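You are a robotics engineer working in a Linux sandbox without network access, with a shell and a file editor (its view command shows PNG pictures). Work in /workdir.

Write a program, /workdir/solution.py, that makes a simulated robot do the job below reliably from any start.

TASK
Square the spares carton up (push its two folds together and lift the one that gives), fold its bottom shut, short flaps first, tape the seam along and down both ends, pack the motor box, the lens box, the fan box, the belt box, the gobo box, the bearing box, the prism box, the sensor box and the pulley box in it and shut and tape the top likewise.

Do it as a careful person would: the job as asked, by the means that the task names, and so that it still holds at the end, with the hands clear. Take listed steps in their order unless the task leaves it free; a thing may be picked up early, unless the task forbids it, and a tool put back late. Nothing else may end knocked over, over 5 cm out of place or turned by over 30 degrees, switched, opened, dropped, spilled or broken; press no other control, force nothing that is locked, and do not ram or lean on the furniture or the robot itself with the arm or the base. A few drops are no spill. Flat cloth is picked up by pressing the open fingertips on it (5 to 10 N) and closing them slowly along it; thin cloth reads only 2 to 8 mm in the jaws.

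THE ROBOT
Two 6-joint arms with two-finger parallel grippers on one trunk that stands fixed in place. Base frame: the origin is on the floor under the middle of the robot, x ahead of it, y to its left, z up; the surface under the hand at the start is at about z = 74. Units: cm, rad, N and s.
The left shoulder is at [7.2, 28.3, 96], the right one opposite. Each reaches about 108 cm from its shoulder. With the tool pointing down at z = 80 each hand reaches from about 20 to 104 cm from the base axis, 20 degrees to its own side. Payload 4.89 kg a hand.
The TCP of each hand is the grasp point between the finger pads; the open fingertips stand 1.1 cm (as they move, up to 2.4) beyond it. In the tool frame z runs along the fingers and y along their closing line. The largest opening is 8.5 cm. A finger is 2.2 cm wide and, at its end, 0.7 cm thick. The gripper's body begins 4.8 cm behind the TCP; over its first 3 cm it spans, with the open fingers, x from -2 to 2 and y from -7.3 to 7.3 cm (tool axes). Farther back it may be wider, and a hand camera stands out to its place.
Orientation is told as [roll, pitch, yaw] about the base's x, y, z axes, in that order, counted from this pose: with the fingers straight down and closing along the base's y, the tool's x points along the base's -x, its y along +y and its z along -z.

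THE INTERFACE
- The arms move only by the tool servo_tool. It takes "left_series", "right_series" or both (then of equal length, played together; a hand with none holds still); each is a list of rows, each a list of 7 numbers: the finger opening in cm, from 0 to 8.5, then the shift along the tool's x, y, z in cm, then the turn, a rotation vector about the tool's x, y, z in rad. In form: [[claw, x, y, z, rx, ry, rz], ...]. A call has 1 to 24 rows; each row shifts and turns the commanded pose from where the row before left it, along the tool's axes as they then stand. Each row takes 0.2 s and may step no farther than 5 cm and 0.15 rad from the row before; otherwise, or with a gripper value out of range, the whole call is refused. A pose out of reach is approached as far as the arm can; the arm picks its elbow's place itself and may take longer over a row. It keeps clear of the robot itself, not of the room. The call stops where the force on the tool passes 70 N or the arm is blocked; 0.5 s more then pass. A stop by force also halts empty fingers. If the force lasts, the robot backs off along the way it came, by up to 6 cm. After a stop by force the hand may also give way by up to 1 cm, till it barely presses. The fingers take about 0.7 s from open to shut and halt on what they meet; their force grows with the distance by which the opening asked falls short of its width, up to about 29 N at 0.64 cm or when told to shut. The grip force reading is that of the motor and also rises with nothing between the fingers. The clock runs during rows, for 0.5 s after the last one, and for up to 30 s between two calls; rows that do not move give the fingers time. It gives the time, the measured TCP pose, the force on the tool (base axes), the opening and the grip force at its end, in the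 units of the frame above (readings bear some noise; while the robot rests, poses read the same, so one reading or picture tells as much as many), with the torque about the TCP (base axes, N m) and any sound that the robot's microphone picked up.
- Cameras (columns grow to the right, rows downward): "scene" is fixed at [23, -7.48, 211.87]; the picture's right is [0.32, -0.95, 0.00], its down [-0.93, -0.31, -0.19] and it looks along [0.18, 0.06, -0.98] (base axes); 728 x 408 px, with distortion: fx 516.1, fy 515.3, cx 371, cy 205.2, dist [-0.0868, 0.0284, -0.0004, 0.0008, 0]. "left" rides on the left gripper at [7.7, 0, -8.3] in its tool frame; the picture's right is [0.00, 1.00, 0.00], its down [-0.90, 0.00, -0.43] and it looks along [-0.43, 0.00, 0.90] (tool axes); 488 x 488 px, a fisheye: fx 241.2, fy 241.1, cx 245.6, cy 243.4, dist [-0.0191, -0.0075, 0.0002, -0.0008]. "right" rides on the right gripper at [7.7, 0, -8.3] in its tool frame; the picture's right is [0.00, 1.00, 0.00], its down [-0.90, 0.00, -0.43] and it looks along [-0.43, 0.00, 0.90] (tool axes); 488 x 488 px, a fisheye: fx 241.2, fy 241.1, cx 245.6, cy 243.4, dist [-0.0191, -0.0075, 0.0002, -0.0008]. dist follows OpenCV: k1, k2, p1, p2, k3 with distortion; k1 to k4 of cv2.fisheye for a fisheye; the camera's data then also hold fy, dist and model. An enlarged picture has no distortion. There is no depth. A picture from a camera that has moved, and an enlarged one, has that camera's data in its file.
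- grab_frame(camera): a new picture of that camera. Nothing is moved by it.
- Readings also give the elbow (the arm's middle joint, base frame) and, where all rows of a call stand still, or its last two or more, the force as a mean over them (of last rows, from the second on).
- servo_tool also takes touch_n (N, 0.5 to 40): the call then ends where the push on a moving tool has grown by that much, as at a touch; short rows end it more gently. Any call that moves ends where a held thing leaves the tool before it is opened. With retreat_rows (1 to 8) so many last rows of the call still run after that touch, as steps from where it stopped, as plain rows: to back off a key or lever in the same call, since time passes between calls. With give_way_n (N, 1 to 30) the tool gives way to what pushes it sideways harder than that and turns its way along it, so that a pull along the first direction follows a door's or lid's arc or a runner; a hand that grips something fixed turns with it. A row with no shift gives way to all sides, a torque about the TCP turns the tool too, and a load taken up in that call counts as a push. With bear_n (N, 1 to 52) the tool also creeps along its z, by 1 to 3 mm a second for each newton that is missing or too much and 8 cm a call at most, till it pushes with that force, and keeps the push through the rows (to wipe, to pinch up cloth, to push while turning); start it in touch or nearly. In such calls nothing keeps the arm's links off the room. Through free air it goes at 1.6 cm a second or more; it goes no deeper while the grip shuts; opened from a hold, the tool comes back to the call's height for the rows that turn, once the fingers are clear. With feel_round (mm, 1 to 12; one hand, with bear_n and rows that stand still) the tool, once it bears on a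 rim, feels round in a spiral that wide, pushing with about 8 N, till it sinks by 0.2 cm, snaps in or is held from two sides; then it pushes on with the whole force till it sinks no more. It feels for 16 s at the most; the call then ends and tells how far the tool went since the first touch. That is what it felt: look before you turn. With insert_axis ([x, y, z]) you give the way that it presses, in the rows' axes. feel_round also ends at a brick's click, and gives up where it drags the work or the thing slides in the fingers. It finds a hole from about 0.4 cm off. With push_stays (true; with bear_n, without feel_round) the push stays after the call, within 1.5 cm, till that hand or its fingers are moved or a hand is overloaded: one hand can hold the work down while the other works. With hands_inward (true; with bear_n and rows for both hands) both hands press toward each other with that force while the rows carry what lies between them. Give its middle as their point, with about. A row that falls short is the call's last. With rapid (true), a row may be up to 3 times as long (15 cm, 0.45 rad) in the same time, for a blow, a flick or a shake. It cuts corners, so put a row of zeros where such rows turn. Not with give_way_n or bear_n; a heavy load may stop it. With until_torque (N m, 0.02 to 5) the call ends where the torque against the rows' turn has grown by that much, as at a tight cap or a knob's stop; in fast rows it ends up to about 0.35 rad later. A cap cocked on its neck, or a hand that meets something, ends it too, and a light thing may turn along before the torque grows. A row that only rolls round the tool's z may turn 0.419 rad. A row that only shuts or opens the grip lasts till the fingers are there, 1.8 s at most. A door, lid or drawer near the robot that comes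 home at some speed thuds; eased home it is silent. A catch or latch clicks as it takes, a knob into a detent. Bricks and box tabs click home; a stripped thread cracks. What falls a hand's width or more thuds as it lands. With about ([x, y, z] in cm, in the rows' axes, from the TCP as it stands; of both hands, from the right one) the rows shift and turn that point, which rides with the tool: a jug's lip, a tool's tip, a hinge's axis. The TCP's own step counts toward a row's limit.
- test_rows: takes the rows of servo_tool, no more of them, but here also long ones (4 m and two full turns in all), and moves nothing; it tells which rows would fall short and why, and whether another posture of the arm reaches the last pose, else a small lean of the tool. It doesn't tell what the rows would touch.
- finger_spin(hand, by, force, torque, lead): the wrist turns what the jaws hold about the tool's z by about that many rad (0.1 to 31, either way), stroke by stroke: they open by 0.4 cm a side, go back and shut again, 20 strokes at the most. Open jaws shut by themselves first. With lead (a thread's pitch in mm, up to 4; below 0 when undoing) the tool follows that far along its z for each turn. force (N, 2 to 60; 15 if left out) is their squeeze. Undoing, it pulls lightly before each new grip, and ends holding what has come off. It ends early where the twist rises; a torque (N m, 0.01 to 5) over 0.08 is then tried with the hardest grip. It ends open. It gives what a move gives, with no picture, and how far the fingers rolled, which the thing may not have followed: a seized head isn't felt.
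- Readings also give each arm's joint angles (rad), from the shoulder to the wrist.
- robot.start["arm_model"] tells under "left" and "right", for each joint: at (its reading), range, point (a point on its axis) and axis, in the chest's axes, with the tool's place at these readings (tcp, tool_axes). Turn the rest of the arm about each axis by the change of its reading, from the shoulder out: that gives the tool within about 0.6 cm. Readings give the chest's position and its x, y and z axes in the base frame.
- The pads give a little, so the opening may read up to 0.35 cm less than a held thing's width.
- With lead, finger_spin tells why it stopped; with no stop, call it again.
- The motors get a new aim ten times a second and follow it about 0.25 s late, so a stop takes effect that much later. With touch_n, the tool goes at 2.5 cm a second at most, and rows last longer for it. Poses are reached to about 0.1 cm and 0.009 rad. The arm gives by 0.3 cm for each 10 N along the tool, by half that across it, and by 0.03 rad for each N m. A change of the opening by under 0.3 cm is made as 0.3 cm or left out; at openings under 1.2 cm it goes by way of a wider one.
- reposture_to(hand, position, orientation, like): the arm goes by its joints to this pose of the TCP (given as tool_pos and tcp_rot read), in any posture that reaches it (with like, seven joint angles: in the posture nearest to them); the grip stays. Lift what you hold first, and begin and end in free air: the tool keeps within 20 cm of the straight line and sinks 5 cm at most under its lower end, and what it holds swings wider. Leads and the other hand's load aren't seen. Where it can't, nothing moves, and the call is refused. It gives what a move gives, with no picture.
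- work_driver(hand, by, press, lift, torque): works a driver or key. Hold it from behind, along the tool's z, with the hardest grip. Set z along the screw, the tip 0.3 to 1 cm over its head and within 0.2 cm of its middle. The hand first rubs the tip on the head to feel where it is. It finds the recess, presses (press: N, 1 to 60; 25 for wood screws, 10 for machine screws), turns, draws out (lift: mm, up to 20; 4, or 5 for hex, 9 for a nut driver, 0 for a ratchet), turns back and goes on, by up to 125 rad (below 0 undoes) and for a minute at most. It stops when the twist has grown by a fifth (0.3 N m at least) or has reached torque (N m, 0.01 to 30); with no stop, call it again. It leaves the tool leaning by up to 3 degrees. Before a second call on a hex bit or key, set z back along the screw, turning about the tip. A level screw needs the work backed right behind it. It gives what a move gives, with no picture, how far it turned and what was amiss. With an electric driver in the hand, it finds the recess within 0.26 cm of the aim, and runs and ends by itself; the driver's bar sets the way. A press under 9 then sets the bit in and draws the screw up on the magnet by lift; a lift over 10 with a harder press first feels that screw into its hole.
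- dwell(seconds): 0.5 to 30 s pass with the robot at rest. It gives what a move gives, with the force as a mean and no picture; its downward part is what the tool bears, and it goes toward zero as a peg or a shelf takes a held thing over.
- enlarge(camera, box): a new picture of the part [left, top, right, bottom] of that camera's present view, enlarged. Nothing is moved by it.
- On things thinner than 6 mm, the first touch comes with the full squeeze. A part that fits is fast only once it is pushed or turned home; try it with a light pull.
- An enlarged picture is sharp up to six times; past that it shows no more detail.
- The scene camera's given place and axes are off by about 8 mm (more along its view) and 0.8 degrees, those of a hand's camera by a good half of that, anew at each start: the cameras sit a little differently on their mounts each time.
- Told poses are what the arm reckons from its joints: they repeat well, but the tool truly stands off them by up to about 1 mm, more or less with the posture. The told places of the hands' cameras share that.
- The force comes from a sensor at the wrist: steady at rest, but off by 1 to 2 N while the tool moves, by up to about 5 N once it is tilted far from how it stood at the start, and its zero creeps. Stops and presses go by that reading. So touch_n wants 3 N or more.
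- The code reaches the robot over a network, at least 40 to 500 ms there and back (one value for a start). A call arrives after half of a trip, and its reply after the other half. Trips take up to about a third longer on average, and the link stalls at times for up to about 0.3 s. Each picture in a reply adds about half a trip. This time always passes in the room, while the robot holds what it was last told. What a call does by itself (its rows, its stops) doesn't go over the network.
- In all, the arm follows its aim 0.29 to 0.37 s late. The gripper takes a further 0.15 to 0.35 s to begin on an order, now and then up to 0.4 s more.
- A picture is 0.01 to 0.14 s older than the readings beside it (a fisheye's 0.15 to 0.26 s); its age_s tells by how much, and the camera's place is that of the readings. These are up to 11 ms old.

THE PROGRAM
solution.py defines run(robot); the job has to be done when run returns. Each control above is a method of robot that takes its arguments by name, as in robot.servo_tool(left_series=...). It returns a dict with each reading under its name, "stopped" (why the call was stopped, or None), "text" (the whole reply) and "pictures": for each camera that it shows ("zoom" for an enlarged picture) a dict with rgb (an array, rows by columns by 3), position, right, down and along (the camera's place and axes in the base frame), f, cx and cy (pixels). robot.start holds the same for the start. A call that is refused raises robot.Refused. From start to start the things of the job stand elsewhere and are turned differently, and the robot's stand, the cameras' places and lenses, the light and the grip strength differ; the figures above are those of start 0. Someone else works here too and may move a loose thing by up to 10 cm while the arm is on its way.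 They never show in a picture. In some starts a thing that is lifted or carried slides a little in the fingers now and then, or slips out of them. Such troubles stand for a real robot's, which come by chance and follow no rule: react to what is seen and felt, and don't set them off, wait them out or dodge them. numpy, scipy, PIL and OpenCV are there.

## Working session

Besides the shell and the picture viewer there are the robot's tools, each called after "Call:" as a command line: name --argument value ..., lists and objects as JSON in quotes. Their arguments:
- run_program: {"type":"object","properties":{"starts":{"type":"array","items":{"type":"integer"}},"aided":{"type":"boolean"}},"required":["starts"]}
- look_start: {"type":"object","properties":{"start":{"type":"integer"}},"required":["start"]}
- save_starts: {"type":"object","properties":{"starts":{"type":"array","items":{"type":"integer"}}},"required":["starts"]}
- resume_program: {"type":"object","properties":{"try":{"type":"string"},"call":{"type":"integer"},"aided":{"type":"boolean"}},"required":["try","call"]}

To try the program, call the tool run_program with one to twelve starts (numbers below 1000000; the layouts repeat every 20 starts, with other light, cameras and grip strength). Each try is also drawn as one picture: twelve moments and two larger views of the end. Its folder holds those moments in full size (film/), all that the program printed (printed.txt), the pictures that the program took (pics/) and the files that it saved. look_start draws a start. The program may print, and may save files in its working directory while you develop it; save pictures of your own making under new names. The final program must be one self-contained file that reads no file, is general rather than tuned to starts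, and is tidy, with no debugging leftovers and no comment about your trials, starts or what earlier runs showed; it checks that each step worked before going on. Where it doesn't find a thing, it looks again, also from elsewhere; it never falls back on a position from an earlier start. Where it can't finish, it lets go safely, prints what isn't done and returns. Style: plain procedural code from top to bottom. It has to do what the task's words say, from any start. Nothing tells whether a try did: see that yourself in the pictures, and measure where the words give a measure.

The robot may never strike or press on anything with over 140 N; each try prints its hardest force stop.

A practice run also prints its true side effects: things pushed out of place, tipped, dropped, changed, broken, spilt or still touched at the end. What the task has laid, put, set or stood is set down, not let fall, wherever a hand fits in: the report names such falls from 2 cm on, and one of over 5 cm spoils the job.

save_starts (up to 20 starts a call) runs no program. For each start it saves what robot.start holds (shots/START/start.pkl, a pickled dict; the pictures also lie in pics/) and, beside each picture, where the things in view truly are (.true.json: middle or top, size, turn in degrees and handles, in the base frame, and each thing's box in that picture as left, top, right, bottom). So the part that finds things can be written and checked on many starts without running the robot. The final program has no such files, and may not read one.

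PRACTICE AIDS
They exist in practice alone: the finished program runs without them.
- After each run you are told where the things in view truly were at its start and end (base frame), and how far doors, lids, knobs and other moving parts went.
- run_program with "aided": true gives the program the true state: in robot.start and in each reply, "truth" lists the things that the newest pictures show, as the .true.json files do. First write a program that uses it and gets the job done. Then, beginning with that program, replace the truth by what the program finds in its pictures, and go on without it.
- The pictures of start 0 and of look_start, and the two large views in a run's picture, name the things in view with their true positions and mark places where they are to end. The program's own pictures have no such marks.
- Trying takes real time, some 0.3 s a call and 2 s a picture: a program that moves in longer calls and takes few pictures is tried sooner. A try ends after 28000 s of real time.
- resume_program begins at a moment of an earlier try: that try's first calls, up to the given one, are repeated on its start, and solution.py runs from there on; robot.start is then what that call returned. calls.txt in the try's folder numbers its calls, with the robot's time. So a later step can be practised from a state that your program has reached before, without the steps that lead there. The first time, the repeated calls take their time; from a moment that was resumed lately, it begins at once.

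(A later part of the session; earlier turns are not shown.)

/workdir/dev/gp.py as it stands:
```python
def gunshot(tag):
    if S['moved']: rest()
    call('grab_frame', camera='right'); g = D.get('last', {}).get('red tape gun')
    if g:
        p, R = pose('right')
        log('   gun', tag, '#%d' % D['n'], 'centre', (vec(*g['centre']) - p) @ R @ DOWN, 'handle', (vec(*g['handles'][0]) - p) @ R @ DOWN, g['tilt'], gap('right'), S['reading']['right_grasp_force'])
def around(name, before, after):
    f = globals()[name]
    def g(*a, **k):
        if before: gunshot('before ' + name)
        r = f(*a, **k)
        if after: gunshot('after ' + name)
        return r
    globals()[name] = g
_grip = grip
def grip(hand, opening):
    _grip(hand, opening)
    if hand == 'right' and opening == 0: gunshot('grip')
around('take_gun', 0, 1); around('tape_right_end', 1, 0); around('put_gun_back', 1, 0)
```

Call:
run_program --starts '[118,108,121,122,123,124,125,126,127,129,130,132]' --aided true

```text
start 118: the program ran to its end; ended at 1071 s after 644 calls; force stops 0; side effects: none; picture: runs/073_start118/film.png
truly, at the start (base frame, cm): spares carton middle [41.3, -6.6, 74.2], turned -120.0 degrees; motor box middle [64.5, 0.8, 75.8], turned -85.0 degrees; spares carton inside top [37.7, -4.5, 81.8], turned -120.0 degrees; lens box middle [43.5, 36.9, 75.6], turned 169.0 degrees; fan box middle [61.6, 10.4, 75.2], turned -98.0 degrees; belt box middle [48.5, 16.5, 75.1], turned 165.0 degrees; gobo box middle [56.5, 20.3, 75.0], turned 97.0 degrees; bearing box middle [41.7, 13.7, 75.4], turned -9.0 degrees; prism box middle [36.6, 25.2, 75.5], turned -95.0 degrees; sensor box middle [76.5, 16.7, 75.0], turned 31.0 degrees; pulley box middle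 [49.8, 24.3, 75.3], turned -32.0 degrees; spares carton left top flap middle [50.2, -7.8, 74.8], turned to 0.0 degrees (shut 90.0, open 0.0); spares carton front top flap middle [48.7, -11.0, 74.2], turned to 0.0 degrees (shut 90.0, open 0.0); carton leaflet middle [83.1, -10.7, 87.3], turned -85.0 degrees; spares carton back top flap middle [41.1, -23.9, 75.1], turned to 0.0 degrees (shut 90.0, open 0.0); spares carton left wall middle [43.1, -3.6, 74.8], turned to 2.0 degrees (shut 90.0, open 0.0)
truly, at the end (base frame, cm): spares carton middle [56.4, -10.4, 79.0], turned -56.0 degrees; spares carton right top flap middle [54.2, -21.2, 83.4], turned to 89.9 degrees (shut 90.0, open 0.0); spares carton left top flap middle [46.2, -8.8, 83.4], turned to 89.9 degrees (shut 90.0, open 0.0); spares carton right wall middle [56.5, -24.3, 79.0], turned to 87.4 degrees (shut 90.0, open 0.0); spares carton left wall middle [43.9, -5.7, 79.0], turned to 87.4 degrees (shut 90.0, open 0.0); spares carton back top flap middle [47.2, -17.4, 83.8], turned to 90.2 degrees (shut 90.0, open 0.0); spares carton front top flap middle [53.2, -12.6, 83.8], turned to 89.9 degrees (shut 90.0, open 0.0); spares carton back wall middle [44.0, -19.6, 79.0], turned to 92.6 degrees (shut 90.0, open 0.0); red tape gun middle [54.2, -51.2, 76.9], turned 27.0 degrees; carton leaflet middle [83.1, -10.7, 87.3], turned -85.0 degrees
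truly, parts that move: spares carton left top flap turns from 90 (shut) to 0 (open) degrees: 0 at the start, 0 to 91.7 on the way, 89.9 at the end; spares carton front top flap turns from 90 (shut) to 0 (open) degrees: 0 at the start, 0 to 89.9 on the way, 89.9 at the end; spares carton back top flap turns from 90 (shut) to 0 (open) degrees: 0 at the start, 0 to 90.4 on the way, 90.2 at the end; spares carton left wall turns from 90 (shut) to 0 (open) degrees: 2 at the start, 2 to 110 on the way, 87.4 at the end; spares carton left bottom flap turns from 90 (shut) to 0 (open) degrees: 0 at the start, 0 to 92.1 on the way, 89.7 at the end; spares carton right top flap turns from 90 (shut) to 0 (open) degrees: -0 at the start, -0 to 90.6 on the way, 89.9 at the end; spares carton front bottom flap turns from 90 (shut) to 0 (open) degrees: 0 at the start, 0 to 90.4 on the way, 90 at the end; spares carton back wall turns from 90 (shut) to 0 (open) degrees: 178 at the start, 70 to 178 on the way, 92.6 at the end
The carton is packed, and taped at the bottom and the top.

start 108: the program ran to its end; ended at 1398 s after 841 calls; force stops 1, the hardest at 70 N; side effects: none; picture: runs/073_start108/film.png
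truly, at the start (base frame, cm): spares carton middle [56.0, -12.6, 74.2], turned -56.0 degrees; motor box middle [53.6, 5.3, 75.8], turned 22.0 degrees; spares carton inside top [52.5, -14.9, 81.8], turned -56.0 degrees; lens box middle [57.5, 33.3, 75.6], turned 26.0 degrees; fan box middle [54.9, 18.3, 75.2], turned 149.0 degrees; belt box middle [72.6, 11.2, 75.1], turned -65.0 degrees; gobo box middle [78.3, 0.4, 75.0], turned 72.0 degrees; bearing box middle [46.5, 9.0, 75.4], turned 140.0 degrees; prism box middle [62.6, 6.3, 75.5], turned -172.0 degrees; sensor box middle [73.2, 24.6, 75.0], turned -26.0 degrees; pulley box middle [47.0, 16.2, 75.3], turned 175.0 degrees; spares carton back wall middle [64.4, -25.0, 75.1], turned to 178.0 degrees (shut 90.0, open 0.0); spares carton back bottom flap middle [57.2, -29.8, 75.1], turned to 0.0 degrees (shut 90.0, open 0.0); spares carton right bottom flap middle [59.5, -32.5, 74.4], turned to -0.0 degrees (shut 90.0, open 0.0); spares carton back top flap middle [71.5, -20.2, 75.1], turned to 0.0 degrees (shut 90.0, open 0.0); spares carton front bottom flap middle [48.8, -17.4, 74.2], turned to 0.0 degrees (shut 90.0, open 0.0)
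truly, at the end (base frame, cm): spares carton middle [56.4, -10.5, 79.0], turned -56.0 degrees; spares carton right top flap middle [54.2, -21.2, 83.4], turned to 90.0 degrees (shut 90.0, open 0.0); spares carton left top flap middle [46.1, -8.9, 83.4], turned to 90.0 degrees (shut 90.0, open 0.0); spares carton right wall middle [56.5, -24.3, 79.0], turned to 87.8 degrees (shut 90.0, open 0.0); spares carton left wall middle [43.9, -5.8, 79.0], turned to 87.8 degrees (shut 90.0, open 0.0); spares carton back top flap middle [47.1, -17.4, 83.8], turned to 90.3 degrees (shut 90.0, open 0.0); spares carton front top flap middle [53.2, -12.6, 83.8], turned to 90.3 degrees (shut 90.0, open 0.0); spares carton back wall middle [44.0, -19.6, 79.0], turned to 92.2 degrees (shut 90.0, open 0.0); red tape gun middle [64.2, -54.1, 76.9], turned 15.0 degrees
truly, parts that move: spares carton back wall turns from 90 (shut) to 0 (open) degrees: 178 at the start, 70 to 178 on the way, 92.2 at the end; spares carton back bottom flap turns from 90 (shut) to 0 (open) degrees: 0 at the start, 0 to 90.3 on the way, 90 at the end; spares carton right bottom flap turns from 90 (shut) to 0 (open) degrees: -0 at the start, -0 to 92.2 on the way, 89.7 at the end; spares carton back top flap turns from 90 (shut) to 0 (open) degrees: 0 at the start, 0 to 90.4 on the way, 90.3 at the end; spares carton front bottom flap turns from 90 (shut) to 0 (open) degrees: 0 at the start, 0 to 90.4 on the way, 90 at the end; spares carton left top flap turns from 90 (shut) to 0 (open) degrees: 0 at the start, 0 to 90.8 on the way, 90 at the end; spares carton left wall turns from 90 (shut) to 0 (open) degrees: 2 at the start, 2 to 110 on the way, 87.8 at the end; spares carton front top flap turns from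 90 (shut) to 0 (open) degrees: 0 at the start, 0 to 90.3 on the way, 90.3 at the end
The carton is packed, and taped at the bottom and the top.

start 121: the program ran to its end; ended at 1305 s after 803 calls; force stops 1, the hardest at 101 N; side effects: none; picture: runs/073_start121/film.png
truly, at the start (base frame, cm): spares carton middle [33.5, -19.1, 74.2], turned -72.0 degrees; motor box middle [63.7, 5.4, 75.8], turned 55.0 degrees; spares carton inside top [29.5, -20.4, 81.8], turned -72.0 degrees; lens box middle [42.8, 3.0, 75.6], turned -18.0 degrees; fan box middle [60.6, 13.6, 75.2], turned 136.0 degrees; belt box middle [36.9, 10.7, 75.1], turned 36.0 degrees; gobo box middle [57.6, -7.7, 75.0], turned -5.0 degrees; bearing box middle [49.2, 9.8, 75.4], turned -174.0 degrees; prism box middle [49.7, 19.6, 75.5], turned 31.0 degrees; sensor box middle [52.4, -19.4, 75.0], turned 177.0 degrees; pulley box middle [47.1, -4.0, 75.3], turned -54.0 degrees; carton leaflet middle [78.9, -30.7, 87.3], turned -84.0 degrees; spares carton back top flap middle [46.4, -30.7, 75.1], turned to 0.0 degrees (shut 90.0, open 0.0); spares carton back wall middle [38.2, -33.4, 75.1], turned to 178.0 degrees (shut 90.0, open 0.0); red tape gun middle [44.4, -62.5, 76.9], turned -15.0 degrees; spares carton left top flap middle [40.3, -13.2, 74.8], turned to 0.0 degrees (shut 90.0, open 0.0)
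truly, at the end (base frame, cm): spares carton middle [56.5, -10.5, 79.0], turned -56.0 degrees; spares carton right top flap middle [54.3, -21.1, 83.4], turned to 89.9 degrees (shut 90.0, open 0.0); spares carton left top flap middle [46.2, -8.9, 83.4], turned to 89.9 degrees (shut 90.0, open 0.0); spares carton right wall middle [56.6, -24.2, 79.0], turned to 88.4 degrees (shut 90.0, open 0.0); spares carton left wall middle [43.9, -5.8, 79.0], turned to 88.4 degrees (shut 90.0, open 0.0); spares carton back top flap middle [47.2, -17.3, 83.8], turned to 90.2 degrees (shut 90.0, open 0.0); spares carton front top flap middle [53.3, -12.6, 83.8], turned to 90.2 degrees (shut 90.0, open 0.0); carton leaflet middle [78.9, -30.7, 87.3], turned -84.0 degrees; spares carton back wall middle [44.0, -19.5, 79.0], turned to 91.6 degrees (shut 90.0, open 0.0); red tape gun middle [43.8, -61.8, 76.9], turned -13.0 degrees
truly, parts that move: spares carton back top flap turns from 90 (shut) to 0 (open) degrees: 0 at the start, 0 to 90.4 on the way, 90.2 at the end; spares carton back wall turns from 90 (shut) to 0 (open) degrees: 178 at the start, 70.3 to 178 on the way, 91.6 at the end; spares carton left top flap turns from 90 (shut) to 0 (open) degrees: 0 at the start, 0 to 91.4 on the way, 89.9 at the end; spares carton front top flap turns from 90 (shut) to 0 (open) degrees: 0 at the start, 0 to 90.2 on the way, 90.2 at the end; spares carton left wall turns from 90 (shut) to 0 (open) degrees: 2 at the start, 2 to 109.7 on the way, 88.4 at the end; spares carton right top flap turns from 90 (shut) to 0 (open) degrees: -0 at the start, -0 to 90.5 on the way, 89.9 at the end; spares carton right wall turns from 90 (shut) to 0 (open) degrees: 2 at the start, 2 to 89.4 on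 the way, 88.4 at the end; spares carton right bottom flap turns from 90 (shut) to 0 (open) degrees: -0 at the start, -0 to 92.1 on the way, 89.7 at the end
The taping was broken off because the roller did not meet the carton.
The carton is packed, and taped at the bottom and the top.

start 122: the program ran to its end; ended at 1300 s after 720 calls; force stops 0; side effects: none; picture: runs/073_start122/film.png
truly, at the start (base frame, cm): spares carton middle [52.3, -21.5, 74.2], turned -83.0 degrees; motor box middle [70.0, 3.0, 75.8], turned 0.0 degrees; spares carton inside top [48.1, -22.0, 81.8], turned -83.0 degrees; lens box middle [78.8, 9.7, 75.6], turned 93.0 degrees; fan box middle [46.1, 18.0, 75.2], turned -71.0 degrees; belt box middle [55.7, 12.4, 75.1], turned 49.0 degrees; gobo box middle [62.3, 25.5, 75.0], turned 76.0 degrees; bearing box middle [80.1, -0.8, 75.4], turned -131.0 degrees; prism box middle [54.9, 22.0, 75.5], turned 81.0 degrees; sensor box middle [41.7, -2.6, 75.0], turned -108.0 degrees; pulley box middle [51.1, 0.7, 75.3], turned -124.0 degrees; spares carton back top flap middle [62.7, -35.4, 75.1], turned to 0.0 degrees (shut 90.0, open 0.0); spares carton back wall middle [54.1, -36.4, 75.1], turned to 178.0 degrees (shut 90.0, open 0.0); spares carton front top flap middle [60.9, -20.5, 74.2], turned to 0.0 degrees (shut 90.0, open 0.0); spares carton left top flap middle [60.1, -17.0, 74.8], turned to 0.0 degrees (shut 90.0, open 0.0); spares carton left wall middle [51.9, -18.0, 74.8], turned to 2.0 degrees (shut 90.0, open 0.0)
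truly, at the end (base frame, cm): spares carton middle [56.4, -10.5, 79.0], turned -56.0 degrees; spares carton right top flap middle [54.2, -21.2, 83.4], turned to 90.0 degrees (shut 90.0, open 0.0); spares carton left top flap middle [46.2, -8.9, 83.4], turned to 90.0 degrees (shut 90.0, open 0.0); spares carton right wall middle [56.5, -24.3, 79.0], turned to 87.5 degrees (shut 90.0, open 0.0); spares carton left wall middle [43.9, -5.8, 79.0], turned to 87.5 degrees (shut 90.0, open 0.0); spares carton back top flap middle [47.2, -17.5, 83.8], turned to 90.3 degrees (shut 90.0, open 0.0); spares carton front top flap middle [53.2, -12.6, 83.8], turned to 90.3 degrees (shut 90.0, open 0.0); spares carton back wall middle [44.0, -19.7, 79.0], turned to 92.5 degrees (shut 90.0, open 0.0); red tape gun middle [55.7, -56.9, 76.9], turned 20.0 degrees; carton leaflet middle [94.8, -29.4, 87.3], turned -92.0 degrees
truly, parts that move: spares carton back top flap turns from 90 (shut) to 0 (open) degrees: 0 at the start, 0 to 90.4 on the way, 90.3 at the end; spares carton back wall turns from 90 (shut) to 0 (open) degrees: 178 at the start, 70.3 to 178 on the way, 92.5 at the end; spares carton front top flap turns from 90 (shut) to 0 (open) degrees: 0 at the start, 0 to 90.3 on the way, 90.3 at the end; spares carton left top flap turns from 90 (shut) to 0 (open) degrees: 0 at the start, 0 to 91.2 on the way, 90 at the end; spares carton left wall turns from 90 (shut) to 0 (open) degrees: 2 at the start, 2 to 109.7 on the way, 87.5 at the end; spares carton back bottom flap turns from 90 (shut) to 0 (open) degrees: 0 at the start, -1.5 to 90.3 on the way, 90 at the end; spares carton left bottom flap turns from 90 (shut) to 0 (open) degrees: 0 at the start, -0.3 to 92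 on the way, 89.7 at the end; spares carton right wall turns from 90 (shut) to 0 (open) degrees: 2 at the start, 2 to 90 on the way, 87.5 at the end
The carton is packed, and taped at the bottom and the top.

start 123: the program ran to its end; ended at 1191 s after 713 calls; force stops 0; side effects: none; picture: runs/073_start123/film.png
truly, at the start (base frame, cm): spares carton middle [50.0, -22.2, 74.2], turned -72.0 degrees; motor box middle [56.9, 13.8, 75.8], turned -168.0 degrees; spares carton inside top [46.0, -23.6, 81.8], turned -72.0 degrees; lens box middle [43.0, 15.8, 75.6], turned 17.0 degrees; fan box middle [67.1, -15.1, 75.2], turned 47.0 degrees; belt box middle [71.0, -6.6, 75.1], turned -129.0 degrees; gobo box middle [41.1, 5.8, 75.0], turned 103.0 degrees; bearing box middle [55.0, -3.4, 75.4], turned 86.0 degrees; prism box middle [65.4, 8.4, 75.5], turned 27.0 degrees; sensor box middle [41.5, -2.2, 75.0], turned -95.0 degrees; pulley box middle [49.7, 8.3, 75.3], turned 84.0 degrees; red tape gun middle [56.6, -55.0, 76.9], turned 7.0 degrees; spares carton back wall middle [54.8, -36.4, 75.1], turned to 178.0 degrees (shut 90.0, open 0.0); spares carton back top flap middle [62.9, -33.7, 75.1], turned to 0.0 degrees (shut 90.0, open 0.0); spares carton back bottom flap middle [46.6, -39.2, 75.1], turned to 0.0 degrees (shut 90.0, open 0.0); spares carton left top flap middle [56.7, -16.3, 74.8], turned to 0.0 degrees (shut 90.0, open 0.0)
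truly, at the end (base frame, cm): spares carton middle [56.4, -10.6, 79.0], turned -56.0 degrees; spares carton right top flap middle [54.2, -21.3, 83.4], turned to 89.8 degrees (shut 90.0, open 0.0); spares carton left top flap middle [46.1, -9.0, 83.4], turned to 89.8 degrees (shut 90.0, open 0.0); spares carton right wall middle [56.4, -24.4, 79.0], turned to 87.9 degrees (shut 90.0, open 0.0); spares carton left wall middle [43.9, -5.9, 79.0], turned to 87.9 degrees (shut 90.0, open 0.0); spares carton back top flap middle [47.1, -17.5, 83.8], turned to 90.2 degrees (shut 90.0, open 0.0); spares carton front top flap middle [53.2, -12.7, 83.8], turned to 90.0 degrees (shut 90.0, open 0.0); spares carton back wall middle [44.0, -19.7, 79.0], turned to 92.1 degrees (shut 90.0, open 0.0); red tape gun middle [56.2, -54.8, 76.9], turned 8.0 degrees; carton leaflet middle [93.8, -23.2, 87.3], turned -88.0 degrees
truly, parts that move: spares carton back wall turns from 90 (shut) to 0 (open) degrees: 178 at the start, 69.2 to 178 on the way, 92.1 at the end; spares carton back top flap turns from 90 (shut) to 0 (open) degrees: 0 at the start, 0 to 90.4 on the way, 90.2 at the end; spares carton back bottom flap turns from 90 (shut) to 0 (open) degrees: 0 at the start, -0.2 to 90.3 on the way, 90 at the end; spares carton left top flap turns from 90 (shut) to 0 (open) degrees: 0 at the start, 0 to 91.3 on the way, 89.8 at the end; spares carton left wall turns from 90 (shut) to 0 (open) degrees: 2 at the start, 2 to 110.8 on the way, 87.9 at the end; spares carton front top flap turns from 90 (shut) to 0 (open) degrees: 0 at the start, 0 to 90 on the way, 90 at the end; spares carton left bottom flap turns from 90 (shut) to 0 (open) degrees: 0 at the start, 0 to 92.3 on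 the way, 89.7 at the end; spares carton front bottom flap turns from 90 (shut) to 0 (open) degrees: 0 at the start, 0 to 90.4 on the way, 90 at the end
The carton is packed, and taped at the bottom and the top.

start 124: the program ran to its end; ended at 1266 s after 662 calls; force stops 0; side effects: none; picture: runs/073_start124/film.png
truly, at the start (base frame, cm): spares carton middle [47.3, -12.9, 74.2], turned -54.0 degrees; motor box middle [64.8, 5.4, 75.8], turned 167.0 degrees; spares carton inside top [44.0, -15.4, 81.8], turned -54.0 degrees; lens box middle [59.9, 19.5, 75.6], turned 146.0 degrees; fan box middle [78.7, 20.0, 75.2], turned 9.0 degrees; belt box middle [69.6, -3.3, 75.1], turned -30.0 degrees; gobo box middle [55.3, 6.9, 75.0], turned -56.0 degrees; bearing box middle [54.5, 35.9, 75.4], turned -169.0 degrees; prism box middle [37.5, 11.8, 75.5], turned 49.0 degrees; sensor box middle [68.3, 22.5, 75.0], turned 178.0 degrees; pulley box middle [44.0, 19.6, 75.3], turned 67.0 degrees; spares carton back wall middle [56.2, -25.0, 75.1], turned to 178.0 degrees (shut 90.0, open 0.0); spares carton back top flap middle [63.2, -19.8, 75.1], turned to 0.0 degrees (shut 90.0, open 0.0); spares carton front top flap middle [54.3, -7.8, 74.2], turned to 0.0 degrees (shut 90.0, open 0.0); spares carton left wall middle [45.3, -10.1, 74.8], turned to 2.0 degrees (shut 90.0, open 0.0); spares carton left top flap middle [51.9, -5.2, 74.8], turned to 0.0 degrees (shut 90.0, open 0.0)
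truly, at the end (base frame, cm): spares carton middle [56.4, -10.6, 79.0], turned -55.0 degrees; spares carton right top flap middle [54.3, -21.1, 83.4], turned to 90.0 degrees (shut 90.0, open 0.0); spares carton left top flap middle [46.0, -9.0, 83.4], turned to 90.0 degrees (shut 90.0, open 0.0); spares carton right wall middle [56.5, -24.3, 79.0], turned to 89.1 degrees (shut 90.0, open 0.0); spares carton left wall middle [43.8, -5.9, 79.0], turned to 89.1 degrees (shut 90.0, open 0.0); spares carton back top flap middle [47.0, -17.4, 83.8], turned to 90.3 degrees (shut 90.0, open 0.0); spares carton front top flap middle [53.3, -12.8, 83.8], turned to 90.3 degrees (shut 90.0, open 0.0); red tape gun middle [62.0, -42.3, 76.9], turned -10.0 degrees; spares carton back wall middle [43.9, -19.5, 79.0], turned to 90.9 degrees (shut 90.0, open 0.0)
truly, parts that move: spares carton back wall turns from 90 (shut) to 0 (open) degrees: 178 at the start, 70.1 to 178 on the way, 90.9 at the end; spares carton back top flap turns from 90 (shut) to 0 (open) degrees: 0 at the start, 0 to 90.4 on the way, 90.3 at the end; spares carton front top flap turns from 90 (shut) to 0 (open) degrees: 0 at the start, 0 to 90.3 on the way, 90.3 at the end; spares carton left wall turns from 90 (shut) to 0 (open) degrees: 2 at the start, 2 to 109.9 on the way, 89.1 at the end; spares carton left top flap turns from 90 (shut) to 0 (open) degrees: 0 at the start, 0 to 91.8 on the way, 90 at the end; spares carton right top flap turns from 90 (shut) to 0 (open) degrees: -0 at the start, -0 to 91.3 on the way, 90 at the end; spares carton back bottom flap turns from 90 (shut) to 0 (open) degrees: 0 at the start, 0 to 90.3 on the way, 90 at the end; spares carton left bottom flap turns from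 90 (shut) to 0 (open) degrees: 0 at the start, 0 to 91.6 on the way, 89.7 at the end
The carton is packed, and taped at the bottom and the top.

start 125: the program ran to its end; ended at 618 s after 356 calls; force stops 0; side effects: none; picture: runs/073_start125/film.png
truly, at the start (base frame, cm): spares carton middle [44.2, -31.5, 74.2], turned 9.0 degrees; motor box middle [59.2, 10.5, 75.8], turned 4.0 degrees; spares carton inside top [44.8, -35.6, 81.8], turned 9.0 degrees; lens box middle [49.5, 6.7, 75.6], turned -4.0 degrees; fan box middle [66.0, -7.9, 75.2], turned -18.0 degrees; belt box middle [53.0, -8.9, 75.1], turned -25.0 degrees; gobo box middle [71.1, 2.7, 75.0], turned -24.0 degrees; bearing box middle [67.1, 13.3, 75.4], turned -52.0 degrees; prism box middle [41.0, 10.9, 75.5], turned 15.0 degrees; sensor box middle [43.2, -7.3, 75.0], turned -155.0 degrees; pulley box middle [48.8, 17.4, 75.3], turned -62.0 degrees; spares carton back bottom flap middle [60.3, -37.6, 75.1], turned to 0.0 degrees (shut 90.0, open 0.0); spares carton front bottom flap middle [45.5, -40.0, 74.2], turned to 0.0 degrees (shut 90.0, open 0.0); spares carton left bottom flap middle [42.0, -40.2, 74.8], turned to 0.0 degrees (shut 90.0, open 0.0); spares carton right bottom flap middle [63.7, -36.7, 74.4], turned to -0.0 degrees (shut 90.0, open 0.0); spares carton back wall middle [59.0, -29.1, 75.1], turned to 178.0 degrees (shut 90.0, open 0.0)
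truly, at the end (base frame, cm): spares carton middle [44.4, -19.6, 86.4], turned -55.0 degrees; motor box middle [59.1, 14.6, 75.8], turned 35.0 degrees; spares carton inside top [50.6, -15.2, 90.6], turned -55.0 degrees; lens box middle [54.9, 22.4, 75.6], turned 35.0 degrees; fan box middle [61.7, 27.1, 75.2], turned -55.0 degrees; belt box middle [43.4, 22.9, 75.1], turned -55.0 degrees; gobo box middle [68.8, 22.6, 75.0], turned -55.0 degrees; bearing box middle [67.0, 14.7, 75.4], turned -55.0 degrees; prism box middle [41.0, 14.6, 75.5], turned 35.0 degrees; sensor box middle [35.1, 20.2, 75.0], turned -145.0 degrees; spares carton left bottom flap middle [46.4, -9.4, 90.8], turned to 89.7 degrees (shut 90.0, open 0.0); spares carton front bottom flap middle [47.5, -17.4, 91.2], turned to 90.0 degrees (shut 90.0, open 0.0); spares carton back bottom flap middle [54.0, -13.3, 91.2], turned to 89.9 degrees (shut 90.0, open 0.0); spares carton left wall middle [44.3, -6.2, 86.4], turned to 88.4 degrees (shut 90.0, open 0.0); spares carton right bottom flap middle [55.1, -21.3, 90.8], turned to 89.7 degrees (shut 90.0, open 0.0); spares carton back wall middle [57.2, -11.1, 86.4], turned to 91.6 degrees (shut 90.0, open 0.0)
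truly, parts that move: spares carton back bottom flap turns from 90 (shut) to 0 (open) degrees: 0 at the start, 0 to 90.3 on the way, 89.9 at the end; spares carton front bottom flap turns from 90 (shut) to 0 (open) degrees: 0 at the start, 0 to 90.4 on the way, 90 at the end; spares carton left bottom flap turns from 90 (shut) to 0 (open) degrees: 0 at the start, 0 to 92.1 on the way, 89.7 at the end; spares carton right bottom flap turns from 90 (shut) to 0 (open) degrees: -0 at the start, -0.1 to 92.1 on the way, 89.7 at the end; spares carton back wall turns from 90 (shut) to 0 (open) degrees: 178 at the start, 70.5 to 178 on the way, 91.6 at the end; spares carton back top flap turns from 90 (shut) to 0 (open) degrees: 0 at the start, 0 to 0.4 on the way, 0.4 at the end; spares carton front top flap turns from 90 (shut) to 0 (open) degrees: 0 at the start, 0 to 0.1 on the way, 0.1 at the end; spares carton left top flap turns from 90 (shut) to 0 (open) degrees: 0 at the start, 0 to 0 on the way, 0 at the end
The taping was broken off because the roller did not meet the carton.
Stopped because the tape gun was not found. Not done: shutting and taping the bottom, turning the carton upright, packing the boxes, shutting and taping the top.

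start 126: the program ran to its end; ended at 1383 s after 774 calls; force stops 0; side effects: none; picture: runs/073_start126/film.png
truly, at the start (base frame, cm): spares carton middle [53.3, -23.9, 74.2], turned -100.0 degrees; motor box middle [69.0, 19.9, 75.8], turned 62.0 degrees; spares carton inside top [49.1, -23.1, 81.8], turned -100.0 degrees; lens box middle [71.2, -7.1, 75.6], turned -11.0 degrees; fan box middle [37.2, 12.9, 75.2], turned -106.0 degrees; belt box middle [47.3, -5.1, 75.1], turned -113.0 degrees; gobo box middle [42.8, 5.1, 75.0], turned -110.0 degrees; bearing box middle [51.2, 11.5, 75.4], turned -1.0 degrees; prism box middle [73.2, 5.0, 75.5], turned -143.0 degrees; sensor box middle [62.7, 9.2, 75.0], turned -107.0 degrees; pulley box middle [55.3, -6.6, 75.3], turned -88.0 degrees; spares carton back top flap middle [59.1, -40.2, 75.1], turned to 0.0 degrees (shut 90.0, open 0.0); spares carton front top flap middle [61.7, -25.4, 74.2], turned to 0.0 degrees (shut 90.0, open 0.0); spares carton back wall middle [50.6, -38.6, 75.1], turned to 178.0 degrees (shut 90.0, open 0.0); spares carton left top flap middle [62.0, -21.9, 74.8], turned to 0.0 degrees (shut 90.0, open 0.0); carton leaflet middle [89.1, -31.6, 87.3], turned -85.0 degrees
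truly, at the end (base frame, cm): spares carton middle [56.4, -10.5, 79.0], turned -56.0 degrees; spares carton right top flap middle [54.2, -21.1, 83.4], turned to 89.9 degrees (shut 90.0, open 0.0); spares carton left top flap middle [46.2, -8.8, 83.4], turned to 89.9 degrees (shut 90.0, open 0.0); spares carton right wall middle [56.5, -24.2, 79.0], turned to 88.0 degrees (shut 90.0, open 0.0); spares carton left wall middle [43.9, -5.7, 79.0], turned to 88.0 degrees (shut 90.0, open 0.0); spares carton back top flap middle [47.1, -17.3, 83.8], turned to 90.3 degrees (shut 90.0, open 0.0); spares carton front top flap middle [53.2, -12.6, 83.8], turned to 90.1 degrees (shut 90.0, open 0.0); spares carton back wall middle [44.0, -19.5, 79.0], turned to 92.0 degrees (shut 90.0, open 0.0); carton leaflet middle [89.1, -31.6, 87.3], turned -85.0 degrees; red tape gun middle [63.5, -65.9, 76.9], turned 18.0 degrees
truly, parts that move: spares carton back top flap turns from 90 (shut) to 0 (open) degrees: 0 at the start, 0 to 90.4 on the way, 90.3 at the end; spares carton front top flap turns from 90 (shut) to 0 (open) degrees: 0 at the start, 0 to 90.1 on the way, 90.1 at the end; spares carton back wall turns from 90 (shut) to 0 (open) degrees: 178 at the start, 70.1 to 178 on the way, 92 at the end; spares carton left top flap turns from 90 (shut) to 0 (open) degrees: 0 at the start, 0 to 91.3 on the way, 89.9 at the end; spares carton left wall turns from 90 (shut) to 0 (open) degrees: 2 at the start, 2 to 109.9 on the way, 88 at the end; spares carton left bottom flap turns from 90 (shut) to 0 (open) degrees: 0 at the start, 0 to 92.1 on the way, 89.7 at the end; spares carton front bottom flap turns from 90 (shut) to 0 (open) degrees: 0 at the start, 0 to 90.4 on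 the way, 90 at the end; spares carton back bottom flap turns from 90 (shut) to 0 (open) degrees: 0 at the start, 0 to 90.3 on the way, 90 at the end
The carton is packed, and taped at the bottom and the top.

start 127: the program ran to its end; ended at 1142 s after 661 calls; force stops 0; side effects: none; picture: runs/073_start127/film.png
truly, at the start (base frame, cm): spares carton middle [40.5, -7.0, 74.2], turned -79.0 degrees; motor box middle [50.4, 11.2, 75.8], turned 31.0 degrees; spares carton inside top [36.4, -7.8, 81.8], turned -79.0 degrees; lens box middle [59.6, 32.7, 75.6], turned 45.0 degrees; fan box middle [33.6, 31.2, 75.2], turned -156.0 degrees; belt box middle [62.7, 2.6, 75.1], turned 71.0 degrees; gobo box middle [67.2, 21.8, 75.0], turned 51.0 degrees; bearing box middle [29.7, 16.8, 75.4], turned -19.0 degrees; prism box middle [36.6, 14.3, 75.5], turned 58.0 degrees; sensor box middle [48.2, 21.6, 75.0], turned 116.0 degrees; pulley box middle [51.8, 28.3, 75.3], turned 40.0 degrees; spares carton back top flap middle [51.8, -20.1, 75.1], turned to 0.0 degrees (shut 90.0, open 0.0); spares carton front top flap middle [49.0, -5.4, 74.2], turned to 0.0 degrees (shut 90.0, open 0.0); spares carton left top flap middle [48.0, -2.0, 74.8], turned to 0.0 degrees (shut 90.0, open 0.0); spares carton right top flap middle [52.1, -23.6, 74.4], turned to -0.0 degrees (shut 90.0, open 0.0); spares carton back wall middle [43.3, -21.7, 75.1], turned to 178.0 degrees (shut 90.0, open 0.0)
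truly, at the end (base frame, cm): spares carton middle [56.4, -6.4, 79.0], turned -55.0 degrees; spares carton right top flap middle [54.3, -17.2, 83.4], turned to 89.9 degrees (shut 90.0, open 0.0); spares carton left top flap middle [46.1, -4.9, 83.4], turned to 89.9 degrees (shut 90.0, open 0.0); spares carton left wall middle [43.8, -1.8, 79.0], turned to 87.9 degrees (shut 90.0, open 0.0); spares carton right wall middle [56.6, -20.2, 79.0], turned to 87.9 degrees (shut 90.0, open 0.0); spares carton back top flap middle [47.2, -13.4, 83.8], turned to 90.2 degrees (shut 90.0, open 0.0); spares carton front top flap middle [53.2, -8.6, 83.8], turned to 89.9 degrees (shut 90.0, open 0.0); red tape gun middle [51.2, -42.5, 76.9], turned 28.0 degrees; spares carton back wall middle [44.1, -15.6, 79.0], turned to 92.1 degrees (shut 90.0, open 0.0); carton leaflet middle [81.7, -8.0, 87.3], turned -86.0 degrees
truly, parts that move: spares carton back top flap turns from 90 (shut) to 0 (open) degrees: 0 at the start, 0 to 90.4 on the way, 90.2 at the end; spares carton front top flap turns from 90 (shut) to 0 (open) degrees: 0 at the start, 0 to 89.9 on the way, 89.9 at the end; spares carton left top flap turns from 90 (shut) to 0 (open) degrees: 0 at the start, 0 to 91.6 on the way, 89.9 at the end; spares carton right top flap turns from 90 (shut) to 0 (open) degrees: -0 at the start, -0 to 90.7 on the way, 89.9 at the end; spares carton back wall turns from 90 (shut) to 0 (open) degrees: 178 at the start, 69.8 to 178 on the way, 92.1 at the end; spares carton left wall turns from 90 (shut) to 0 (open) degrees: 2 at the start, 2 to 110.2 on the way, 87.9 at the end; spares carton right wall turns from 90 (shut) to 0 (open) degrees: 2 at the start, 2 to 110.2 on the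 way, 87.9 at the end; spares carton left bottom flap turns from 90 (shut) to 0 (open) degrees: 0 at the start, 0 to 92.3 on the way, 89.7 at the end
The carton is packed, and taped at the bottom and the top.

start 129: the program ran to its end; ended at 1390 s after 722 calls; force stops 0; side effects: none; picture: runs/073_start129/film.png
truly, at the start (base frame, cm): spares carton middle [51.0, -14.5, 74.2], turned -90.0 degrees; motor box middle [60.5, 3.3, 75.8], turned -61.0 degrees; spares carton inside top [46.8, -14.5, 81.8], turned -90.0 degrees; lens box middle [73.2, 3.4, 75.6], turned 12.0 degrees; fan box middle [70.1, -8.0, 75.2], turned 78.0 degrees; belt box middle [44.0, 7.1, 75.1], turned -100.0 degrees; gobo box middle [52.9, 26.8, 75.0], turned -88.0 degrees; bearing box middle [43.1, 12.5, 75.4], turned 3.0 degrees; prism box middle [54.5, 13.0, 75.5], turned 84.0 degrees; sensor box middle [71.1, 22.5, 75.0], turned 161.0 degrees; pulley box middle [50.8, -0.3, 75.3], turned 55.0 degrees; spares carton back wall middle [51.0, -29.5, 75.1], turned to 178.0 degrees (shut 90.0, open 0.0); spares carton back top flap middle [59.6, -29.5, 75.1], turned to 0.0 degrees (shut 90.0, open 0.0); spares carton back bottom flap middle [42.4, -29.5, 75.1], turned to 0.0 degrees (shut 90.0, open 0.0); red tape gun middle [54.9, -51.8, 76.9], turned 5.0 degrees; spares carton front top flap middle [59.6, -14.5, 74.2], turned to 0.0 degrees (shut 90.0, open 0.0)
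truly, at the end (base frame, cm): spares carton middle [56.5, -10.7, 79.0], turned -56.0 degrees; spares carton right top flap middle [54.4, -21.3, 83.4], turned to 89.8 degrees (shut 90.0, open 0.0); spares carton left top flap middle [46.2, -9.1, 83.4], turned to 89.8 degrees (shut 90.0, open 0.0); spares carton right wall middle [56.6, -24.4, 79.0], turned to 88.7 degrees (shut 90.0, open 0.0); spares carton left wall middle [43.9, -6.0, 79.0], turned to 88.7 degrees (shut 90.0, open 0.0); spares carton back top flap middle [47.2, -17.5, 83.8], turned to 90.1 degrees (shut 90.0, open 0.0); spares carton front top flap middle [53.4, -12.9, 83.8], turned to 90.0 degrees (shut 90.0, open 0.0); spares carton back wall middle [44.0, -19.7, 79.0], turned to 91.3 degrees (shut 90.0, open 0.0); red tape gun middle [54.6, -51.7, 76.9], turned 7.0 degrees; carton leaflet middle [93.9, -20.0, 87.3], turned -90.0 degrees
truly, parts that move: spares carton back wall turns from 90 (shut) to 0 (open) degrees: 178 at the start, 69.8 to 178 on the way, 91.3 at the end; spares carton back top flap turns from 90 (shut) to 0 (open) degrees: 0 at the start, 0 to 90.4 on the way, 90.1 at the end; spares carton back bottom flap turns from 90 (shut) to 0 (open) degrees: 0 at the start, 0 to 90.3 on the way, 90 at the end; spares carton front top flap turns from 90 (shut) to 0 (open) degrees: 0 at the start, 0 to 90 on the way, 90 at the end; spares carton left top flap turns from 90 (shut) to 0 (open) degrees: 0 at the start, 0 to 91.2 on the way, 89.8 at the end; spares carton left wall turns from 90 (shut) to 0 (open) degrees: 2 at the start, 2 to 110.2 on the way, 88.7 at the end; spares carton left bottom flap turns from 90 (shut) to 0 (open) degrees: 0 at the start, 0 to 91.5 on the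 way, 89.7 at the end; spares carton front bottom flap turns from 90 (shut) to 0 (open) degrees: 0 at the start, 0 to 90.4 on the way, 90 at the end
The carton is packed, and taped at the bottom and the top.

start 130: the program ran to its end; ended at 1180 s after 686 calls; force stops 0; side effects: none; picture: runs/073_start130/film.png
truly, at the start (base frame, cm): spares carton middle [54.9, -19.9, 74.2], turned -104.0 degrees; motor box middle [41.2, -1.5, 75.8], turned -105.0 degrees; spares carton inside top [50.8, -18.9, 81.8], turned -104.0 degrees; lens box middle [56.5, 5.6, 75.6], turned -43.0 degrees; fan box middle [50.0, -2.8, 75.2], turned 107.0 degrees; belt box middle [38.0, 8.0, 75.1], turned -134.0 degrees; gobo box middle [64.3, 4.9, 75.0], turned 73.0 degrees; bearing box middle [38.5, 19.1, 75.4], turned 85.0 degrees; prism box middle [48.6, 16.5, 75.5], turned -125.0 degrees; sensor box middle [47.9, 24.6, 75.0], turned 70.0 degrees; pulley box middle [61.6, 21.0, 75.3], turned -163.0 degrees; carton leaflet middle [80.7, -21.0, 87.3], turned -94.0 degrees; spares carton back top flap middle [59.7, -36.5, 75.1], turned to 0.0 degrees (shut 90.0, open 0.0); spares carton front top flap middle [63.3, -21.9, 74.2], turned to 0.0 degrees (shut 90.0, open 0.0); spares carton left top flap middle [63.7, -18.4, 74.8], turned to 0.0 degrees (shut 90.0, open 0.0); spares carton back wall middle [51.3, -34.4, 75.1], turned to 178.0 degrees (shut 90.0, open 0.0)
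truly, at the end (base frame, cm): spares carton middle [56.6, -10.6, 79.0], turned -55.0 degrees; spares carton right top flap middle [54.5, -21.2, 83.4], turned to 89.9 degrees (shut 90.0, open 0.0); spares carton left top flap middle [46.2, -9.0, 83.4], turned to 89.9 degrees (shut 90.0, open 0.0); spares carton right wall middle [56.7, -24.3, 79.0], turned to 88.8 degrees (shut 90.0, open 0.0); spares carton left wall middle [44.0, -5.9, 79.0], turned to 88.8 degrees (shut 90.0, open 0.0); spares carton back top flap middle [47.2, -17.4, 83.8], turned to 90.2 degrees (shut 90.0, open 0.0); spares carton front top flap middle [53.4, -12.8, 83.8], turned to 90.1 degrees (shut 90.0, open 0.0); spares carton back wall middle [44.1, -19.6, 79.0], turned to 91.2 degrees (shut 90.0, open 0.0); carton leaflet middle [80.7, -21.0, 87.3], turned -94.0 degrees; red tape gun middle [52.4, -55.7, 76.9], turned 18.0 degrees
truly, parts that move: spares carton back top flap turns from 90 (shut) to 0 (open) degrees: 0 at the start, 0 to 90.4 on the way, 90.2 at the end; spares carton front top flap turns from 90 (shut) to 0 (open) degrees: 0 at the start, 0 to 90.1 on the way, 90.1 at the end; spares carton left top flap turns from 90 (shut) to 0 (open) degrees: 0 at the start, 0 to 91.4 on the way, 89.9 at the end; spares carton back wall turns from 90 (shut) to 0 (open) degrees: 178 at the start, 70.3 to 178 on the way, 91.2 at the end; spares carton left wall turns from 90 (shut) to 0 (open) degrees: 2 at the start, 2 to 109.7 on the way, 88.8 at the end; spares carton left bottom flap turns from 90 (shut) to 0 (open) degrees: 0 at the start, 0 to 92.7 on the way, 89.7 at the end; spares carton front bottom flap turns from 90 (shut) to 0 (open) degrees: 0 at the start, 0 to 90.5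 on the way, 90 at the end; spares carton right wall turns from 90 (shut) to 0 (open) degrees: 2 at the start, 2 to 89.6 on the way, 88.8 at the end
The carton is packed, and taped at the bottom and the top.

start 132: the program ran to its end; ended at 1395 s after 689 calls; force stops 0; side effects: none; picture: runs/073_start132/film.png
truly, at the start (base frame, cm): spares carton middle [46.0, -19.5, 74.2], turned -90.0 degrees; motor box middle [73.1, 5.6, 75.8], turned 128.0 degrees; spares carton inside top [41.8, -19.5, 81.8], turned -90.0 degrees; lens box middle [52.8, -1.6, 75.6], turned -79.0 degrees; fan box middle [47.3, 10.0, 75.2], turned 33.0 degrees; belt box middle [65.6, 8.6, 75.1], turned -13.0 degrees; gobo box middle [58.6, 6.6, 75.0], turned -166.0 degrees; bearing box middle [73.2, 19.6, 75.4], turned -28.0 degrees; prism box middle [57.6, 20.1, 75.5], turned 23.0 degrees; sensor box middle [39.0, 3.4, 75.0], turned -43.0 degrees; pulley box middle [37.6, -3.7, 75.3], turned 112.0 degrees; carton leaflet middle [85.2, -23.9, 87.3], turned -91.0 degrees; spares carton back top flap middle [54.6, -34.5, 75.1], turned to 0.0 degrees (shut 90.0, open 0.0); spares carton front top flap middle [54.6, -19.5, 74.2], turned to 0.0 degrees (shut 90.0, open 0.0); spares carton back wall middle [46.0, -34.5, 75.1], turned to 178.0 degrees (shut 90.0, open 0.0); spares carton left top flap middle [54.2, -16.0, 74.8], turned to 0.0 degrees (shut 90.0, open 0.0)
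truly, at the end (base frame, cm): spares carton middle [56.4, -10.5, 79.0], turned -55.0 degrees; spares carton right top flap middle [54.2, -21.1, 83.4], turned to 89.7 degrees (shut 90.0, open 0.0); spares carton left top flap middle [46.0, -8.9, 83.4], turned to 89.7 degrees (shut 90.0, open 0.0); spares carton right wall middle [56.5, -24.2, 79.0], turned to 88.9 degrees (shut 90.0, open 0.0); spares carton left wall middle [43.8, -5.8, 79.0], turned to 88.9 degrees (shut 90.0, open 0.0); spares carton back top flap middle [47.0, -17.3, 83.8], turned to 89.9 degrees (shut 90.0, open 0.0); spares carton front top flap middle [53.2, -12.7, 83.8], turned to 89.7 degrees (shut 90.0, open 0.0); spares carton back wall middle [43.9, -19.5, 79.0], turned to 91.1 degrees (shut 90.0, open 0.0); red tape gun middle [51.5, -54.0, 76.9], turned 31.0 degrees; carton leaflet middle [85.2, -23.9, 87.3], turned -91.0 degrees
truly, parts that move: spares carton back top flap turns from 90 (shut) to 0 (open) degrees: 0 at the start, 0 to 90.4 on the way, 89.9 at the end; spares carton front top flap turns from 90 (shut) to 0 (open) degrees: 0 at the start, 0 to 89.7 on the way, 89.7 at the end; spares carton back wall turns from 90 (shut) to 0 (open) degrees: 178 at the start, 70 to 178 on the way, 91.1 at the end; spares carton left top flap turns from 90 (shut) to 0 (open) degrees: 0 at the start, 0 to 91.3 on the way, 89.7 at the end; spares carton left wall turns from 90 (shut) to 0 (open) degrees: 2 at the start, 2 to 110 on the way, 88.9 at the end; spares carton left bottom flap turns from 90 (shut) to 0 (open) degrees: 0 at the start, 0 to 92.7 on the way, 89.7 at the end; spares carton right wall turns from 90 (shut) to 0 (open) degrees: 2 at the start, 2 to 90.5 on the way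, 88.9 at the end; spares carton back bottom flap turns from 90 (shut) to 0 (open) degrees: 0 at the start, 0 to 90.3 on the way, 90 at the end
The carton is packed, and taped at the bottom and the top.
```

```bash
cd /workdir
for s in 108 121 125; do echo "--- $s"; grep -E "^   gun|TROUBLE|passed|blocked|slid |thud|is_taped|^     -> (True|False) \[|held thing" runs/073_start$s/log.txt | cut -c1-210; done; grep -h "^   gun" runs/073_start{118,122,123,124,126,127,129,130,132}/log.txt | awk '{print $(NF-2)}' | sort -n | uniq -c | tr '\n' ' '
```

```text
--- 108
#82 servo t134 L [49.4 20.  81.2] [ 0.3 -0.2 -0.7] 1.95 R [ 48.  -54.  103.9] [ 0.2 -0.1  0. ] 8.53 stopped in row 6 (left hand): the held thing left the tool;  
   gun grip #230 centre [4.46 1.66 0.1 ] handle [-4.86  0.08  0.14] 0 2.21 31.7
   gun after take_gun #235 centre [ 4.54  1.72 -0.04] handle [-4.82  0.04  0.22] 91 2.21 32.0
   gun before tape_right_end #238 centre [4.56 1.71 0.02] handle [-4.82  0.03  0.22] 91 2.21 32.2
   gun before put_gun_back #316 centre [ 5.15  1.65 -0.25] handle [-4.14  0.07  0.5 ] 94 2.21 31.7
     slid 0.831253212500414
== is_taped1 at #332 t556 mine [ 50.71 -15.21 -55.16] true [44.3, -19.5, 86.4] -55.0 90 in [50.5, -15.0, 90.6] -55.0 bbf=90 bw=92 fbf=90 lbf=90 lw=88 rbf=90 rw=88
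     -> False [ 0.64  0.85  0.82  0.79  0.77  0.73  0.7   0.69  0.72  0.75  0.8   0.    0.    0.   -0.    0.84  0.82  0.83  0.81]
   gun grip #360 centre [4.46 1.69 0.1 ] handle [-4.9   0.11  0.14] 0 2.21 32.0
   gun after take_gun #365 centre [ 4.51  1.69 -0.03] handle [-4.84 -0.01  0.23] 91 2.21 31.7
   gun before tape_right_end #368 centre [ 4.52  1.72 -0.02] handle [-4.84 -0.05  0.17] 91 2.21 32.4
   gun before put_gun_back #446 centre [ 4.9   1.73 -0.11] handle [-4.54  0.06  0.28] 92 2.21 31.6
     slid 0.5012532125004157
== is_taped2 at #462 t753 mine [ 50.76 -15.34 -55.38] true [44.3, -19.6, 86.4] -55.0 90 in [50.6, -15.2, 90.6] -55.0 bbf=90 bw=92 fbf=90 lbf=90 lw=88 rbf=90 rw=88
     -> True [0.67 0.83 0.78 0.71 0.68 0.67 0.66 0.66 0.69 0.73 0.77 0.6  0.55 0.6  0.58 0.84 0.82 0.84 0.82]
   gun grip #736 centre [4.42 1.71 0.12] handle [-4.91  0.03  0.14] 0 2.21 31.7
   gun after take_gun #741 centre [ 4.5  1.7 -0. ] handle [-4.86  0.01  0.18] 91 2.21 31.6
   gun before tape_right_end #744 centre [ 4.46  1.67 -0.02] handle [-4.83  0.01  0.2 ] 91 2.21 31.9
   gun before put_gun_back #825 centre [ 4.78  1.67 -0.13] handle [-4.52  0.06  0.42] 94 2.21 31.3
#829 servo t1384 L [64.1  3.2 96.7] [-0.8  0.  -1.1] 7.08 R [ 60.2 -57.   76.8] [-0.7  1.   0.5] 2.21 stopped in row 12 (right hand): the force on the tool passed its limit at 70 N (the readings are from after 
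     slid 0.4612532125004094
== is_taped3 at #841 t1398 mine [ 50.28 -14.85 -55.41] true [56.4, -10.5, 79.0] -56.0 90 in [50.0, -14.8, 74.8] -56.0 bbf=90 btf=90 bw=92 fbf=90 ftf=90 lbf=90 ltf=90 lw=88 rbf=90 rtf=90 rw=88
     -> True [0.68 0.83 0.79 0.77 0.72 0.69 0.67 0.66 0.69 0.73 0.79 0.61 0.62 0.67 0.67 0.81 0.79 0.79 0.8 ]
--- 121
   gun grip #239 centre [4.61 1.71 0.06] handle [-4.78  0.06  0.11] 0 2.2 33.0
TROUBLE #264 the roller did not meet the carton land:1188 < tape_right_end:1196 < tape_seam:1240 < seal:1283 < shut_bottom:1392
#274 servo t475 L [ 64.5   3.7 104. ] [-0.4  0.4 -0.4] 7.04 R [ 39.6 -63.1  81.1] [ 1.7 -0.3  3.7] 0.59 stopped in row 24 (right hand): the force on the tool passed its limit at 101 N (the readings are from aft
     slid -1.0587467874995724
== is_taped1 at #286 t488 mine [ 50.52 -15.22 -54.23] true [44.2, -19.5, 86.4] -54.0 90 in [50.4, -15.1, 90.6] -54.0 bbf=52 bw=92 fbf=52 lbf=88 lw=88 rbf=88 rw=88
     -> False [ 0.02  0.06  0.16  0.22  0.23  0.13  0.13  0.03  0.13  0.23  0.39  0.    0.    0.01  0.    0.   -0.    0.    0.  ]
   gun grip #316 centre [4.5  1.71 0.11] handle [-4.87  0.04  0.12] 0 2.2 32.3
   gun after take_gun #320 centre [ 4.59  1.72 -0.04] handle [-4.84 -0.03  0.29] 92 2.2 32.0
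   gun before tape_right_end #323 centre [ 4.56  1.79 -0.01] handle [-4.79 -0.02  0.29] 92 2.2 32.2
   gun before put_gun_back #402 centre [4.67 1.66 0.08] handle [-4.75  0.01  0.15] 90 2.2 32.5
     slid 0.33125321250042816
== is_taped2 at #418 t676 mine [ 50.55 -15.3  -54.33] true [44.2, -19.7, 86.4] -54.0 90 in [50.4, -15.2, 90.6] -54.0 bbf=90 bw=92 fbf=90 lbf=90 lw=88 rbf=90 rw=88
     -> True [0.92 0.95 0.94 0.96 0.92 0.92 0.88 0.89 0.87 0.88 0.88 0.67 0.68 0.75 0.75 0.77 0.77 0.75 0.74]
   gun grip #701 centre [4.44 1.66 0.09] handle [-4.92 -0.02  0.13] 0 2.2 33.0
   gun after take_gun #705 centre [ 4.49  1.72 -0.01] handle [-4.86  0.    0.29] 92 2.2 32.6
   gun before tape_right_end #708 centre [ 4.47  1.69 -0.09] handle [-4.83  0.07  0.31] 92 2.2 33.1
   gun before put_gun_back #787 centre [ 4.57  1.72 -0.  ] handle [-4.79 -0.    0.15] 91 2.2 32.7
     slid 0.5012532125004299
== is_taped3 at #803 t1305 mine [ 50.33 -14.93 -54.47] true [56.5, -10.5, 79.0] -56.0 90 in [50.2, -14.8, 74.8] -56.0 bbf=90 btf=90 bw=92 fbf=90 ftf=90 lbf=90 ltf=90 lw=88 rbf=90 rtf=90 rw=88
     -> True [0.65 0.97 0.96 0.91 0.91 0.87 0.87 0.89 0.87 0.88 0.85 0.75 0.76 0.75 0.73 0.72 0.75 0.73 0.75]
--- 125
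   gun grip #256 centre [4.56 1.68 0.09] handle [-4.78  0.05  0.13] 0 2.2 44.6
   gun after take_gun #260 centre [4.51 1.75 0.18] handle [-4.83  0.07  0.05] 89 2.2 44.8
   gun before tape_right_end #263 centre [4.51 1.74 0.18] handle [-4.86  0.03  0.06] 90 2.2 44.5
#281 servo t502 L [46.  -9.5 92.7] [-2.3  0.7  6.4] 7.15 R [ 60.6 -29.1 111.1] [ 3.3 -2.8 -1.8] 0.0 stopped in row 7 (right hand): the held thing left the tool; snap
TROUBLE #296 the roller did not meet the carton land:1188 < tape_right_end:1199 < tape_seam:1240 < seal:1283 < shut_bottom:1392
     slid -1.1387467874995991
== is_taped1 at #318 t557 mine [ 50.57 -15.38 -55.45] true [44.3, -19.6, 86.4] -55.0 90 in [50.6, -15.2, 90.6] -55.0 bbf=90 bw=92 fbf=90 lbf=90 lw=88 rbf=90 rw=88
     -> False [ 0.03  0.01  0.01  0.01  0.01  0.01  0.02  0.01  0.02  0.05  0.81 -0.   -0.   -0.    0.01  0.73  0.71  0.74  0.75]
TROUBLE #353 the tape gun was not found look_at_gun:676 < take_gun:1138 < seal:1282 < shut_bottom:1392
     18 0      11 89       8 91       9 92      18 93       6 94       1 95       1 104 
```

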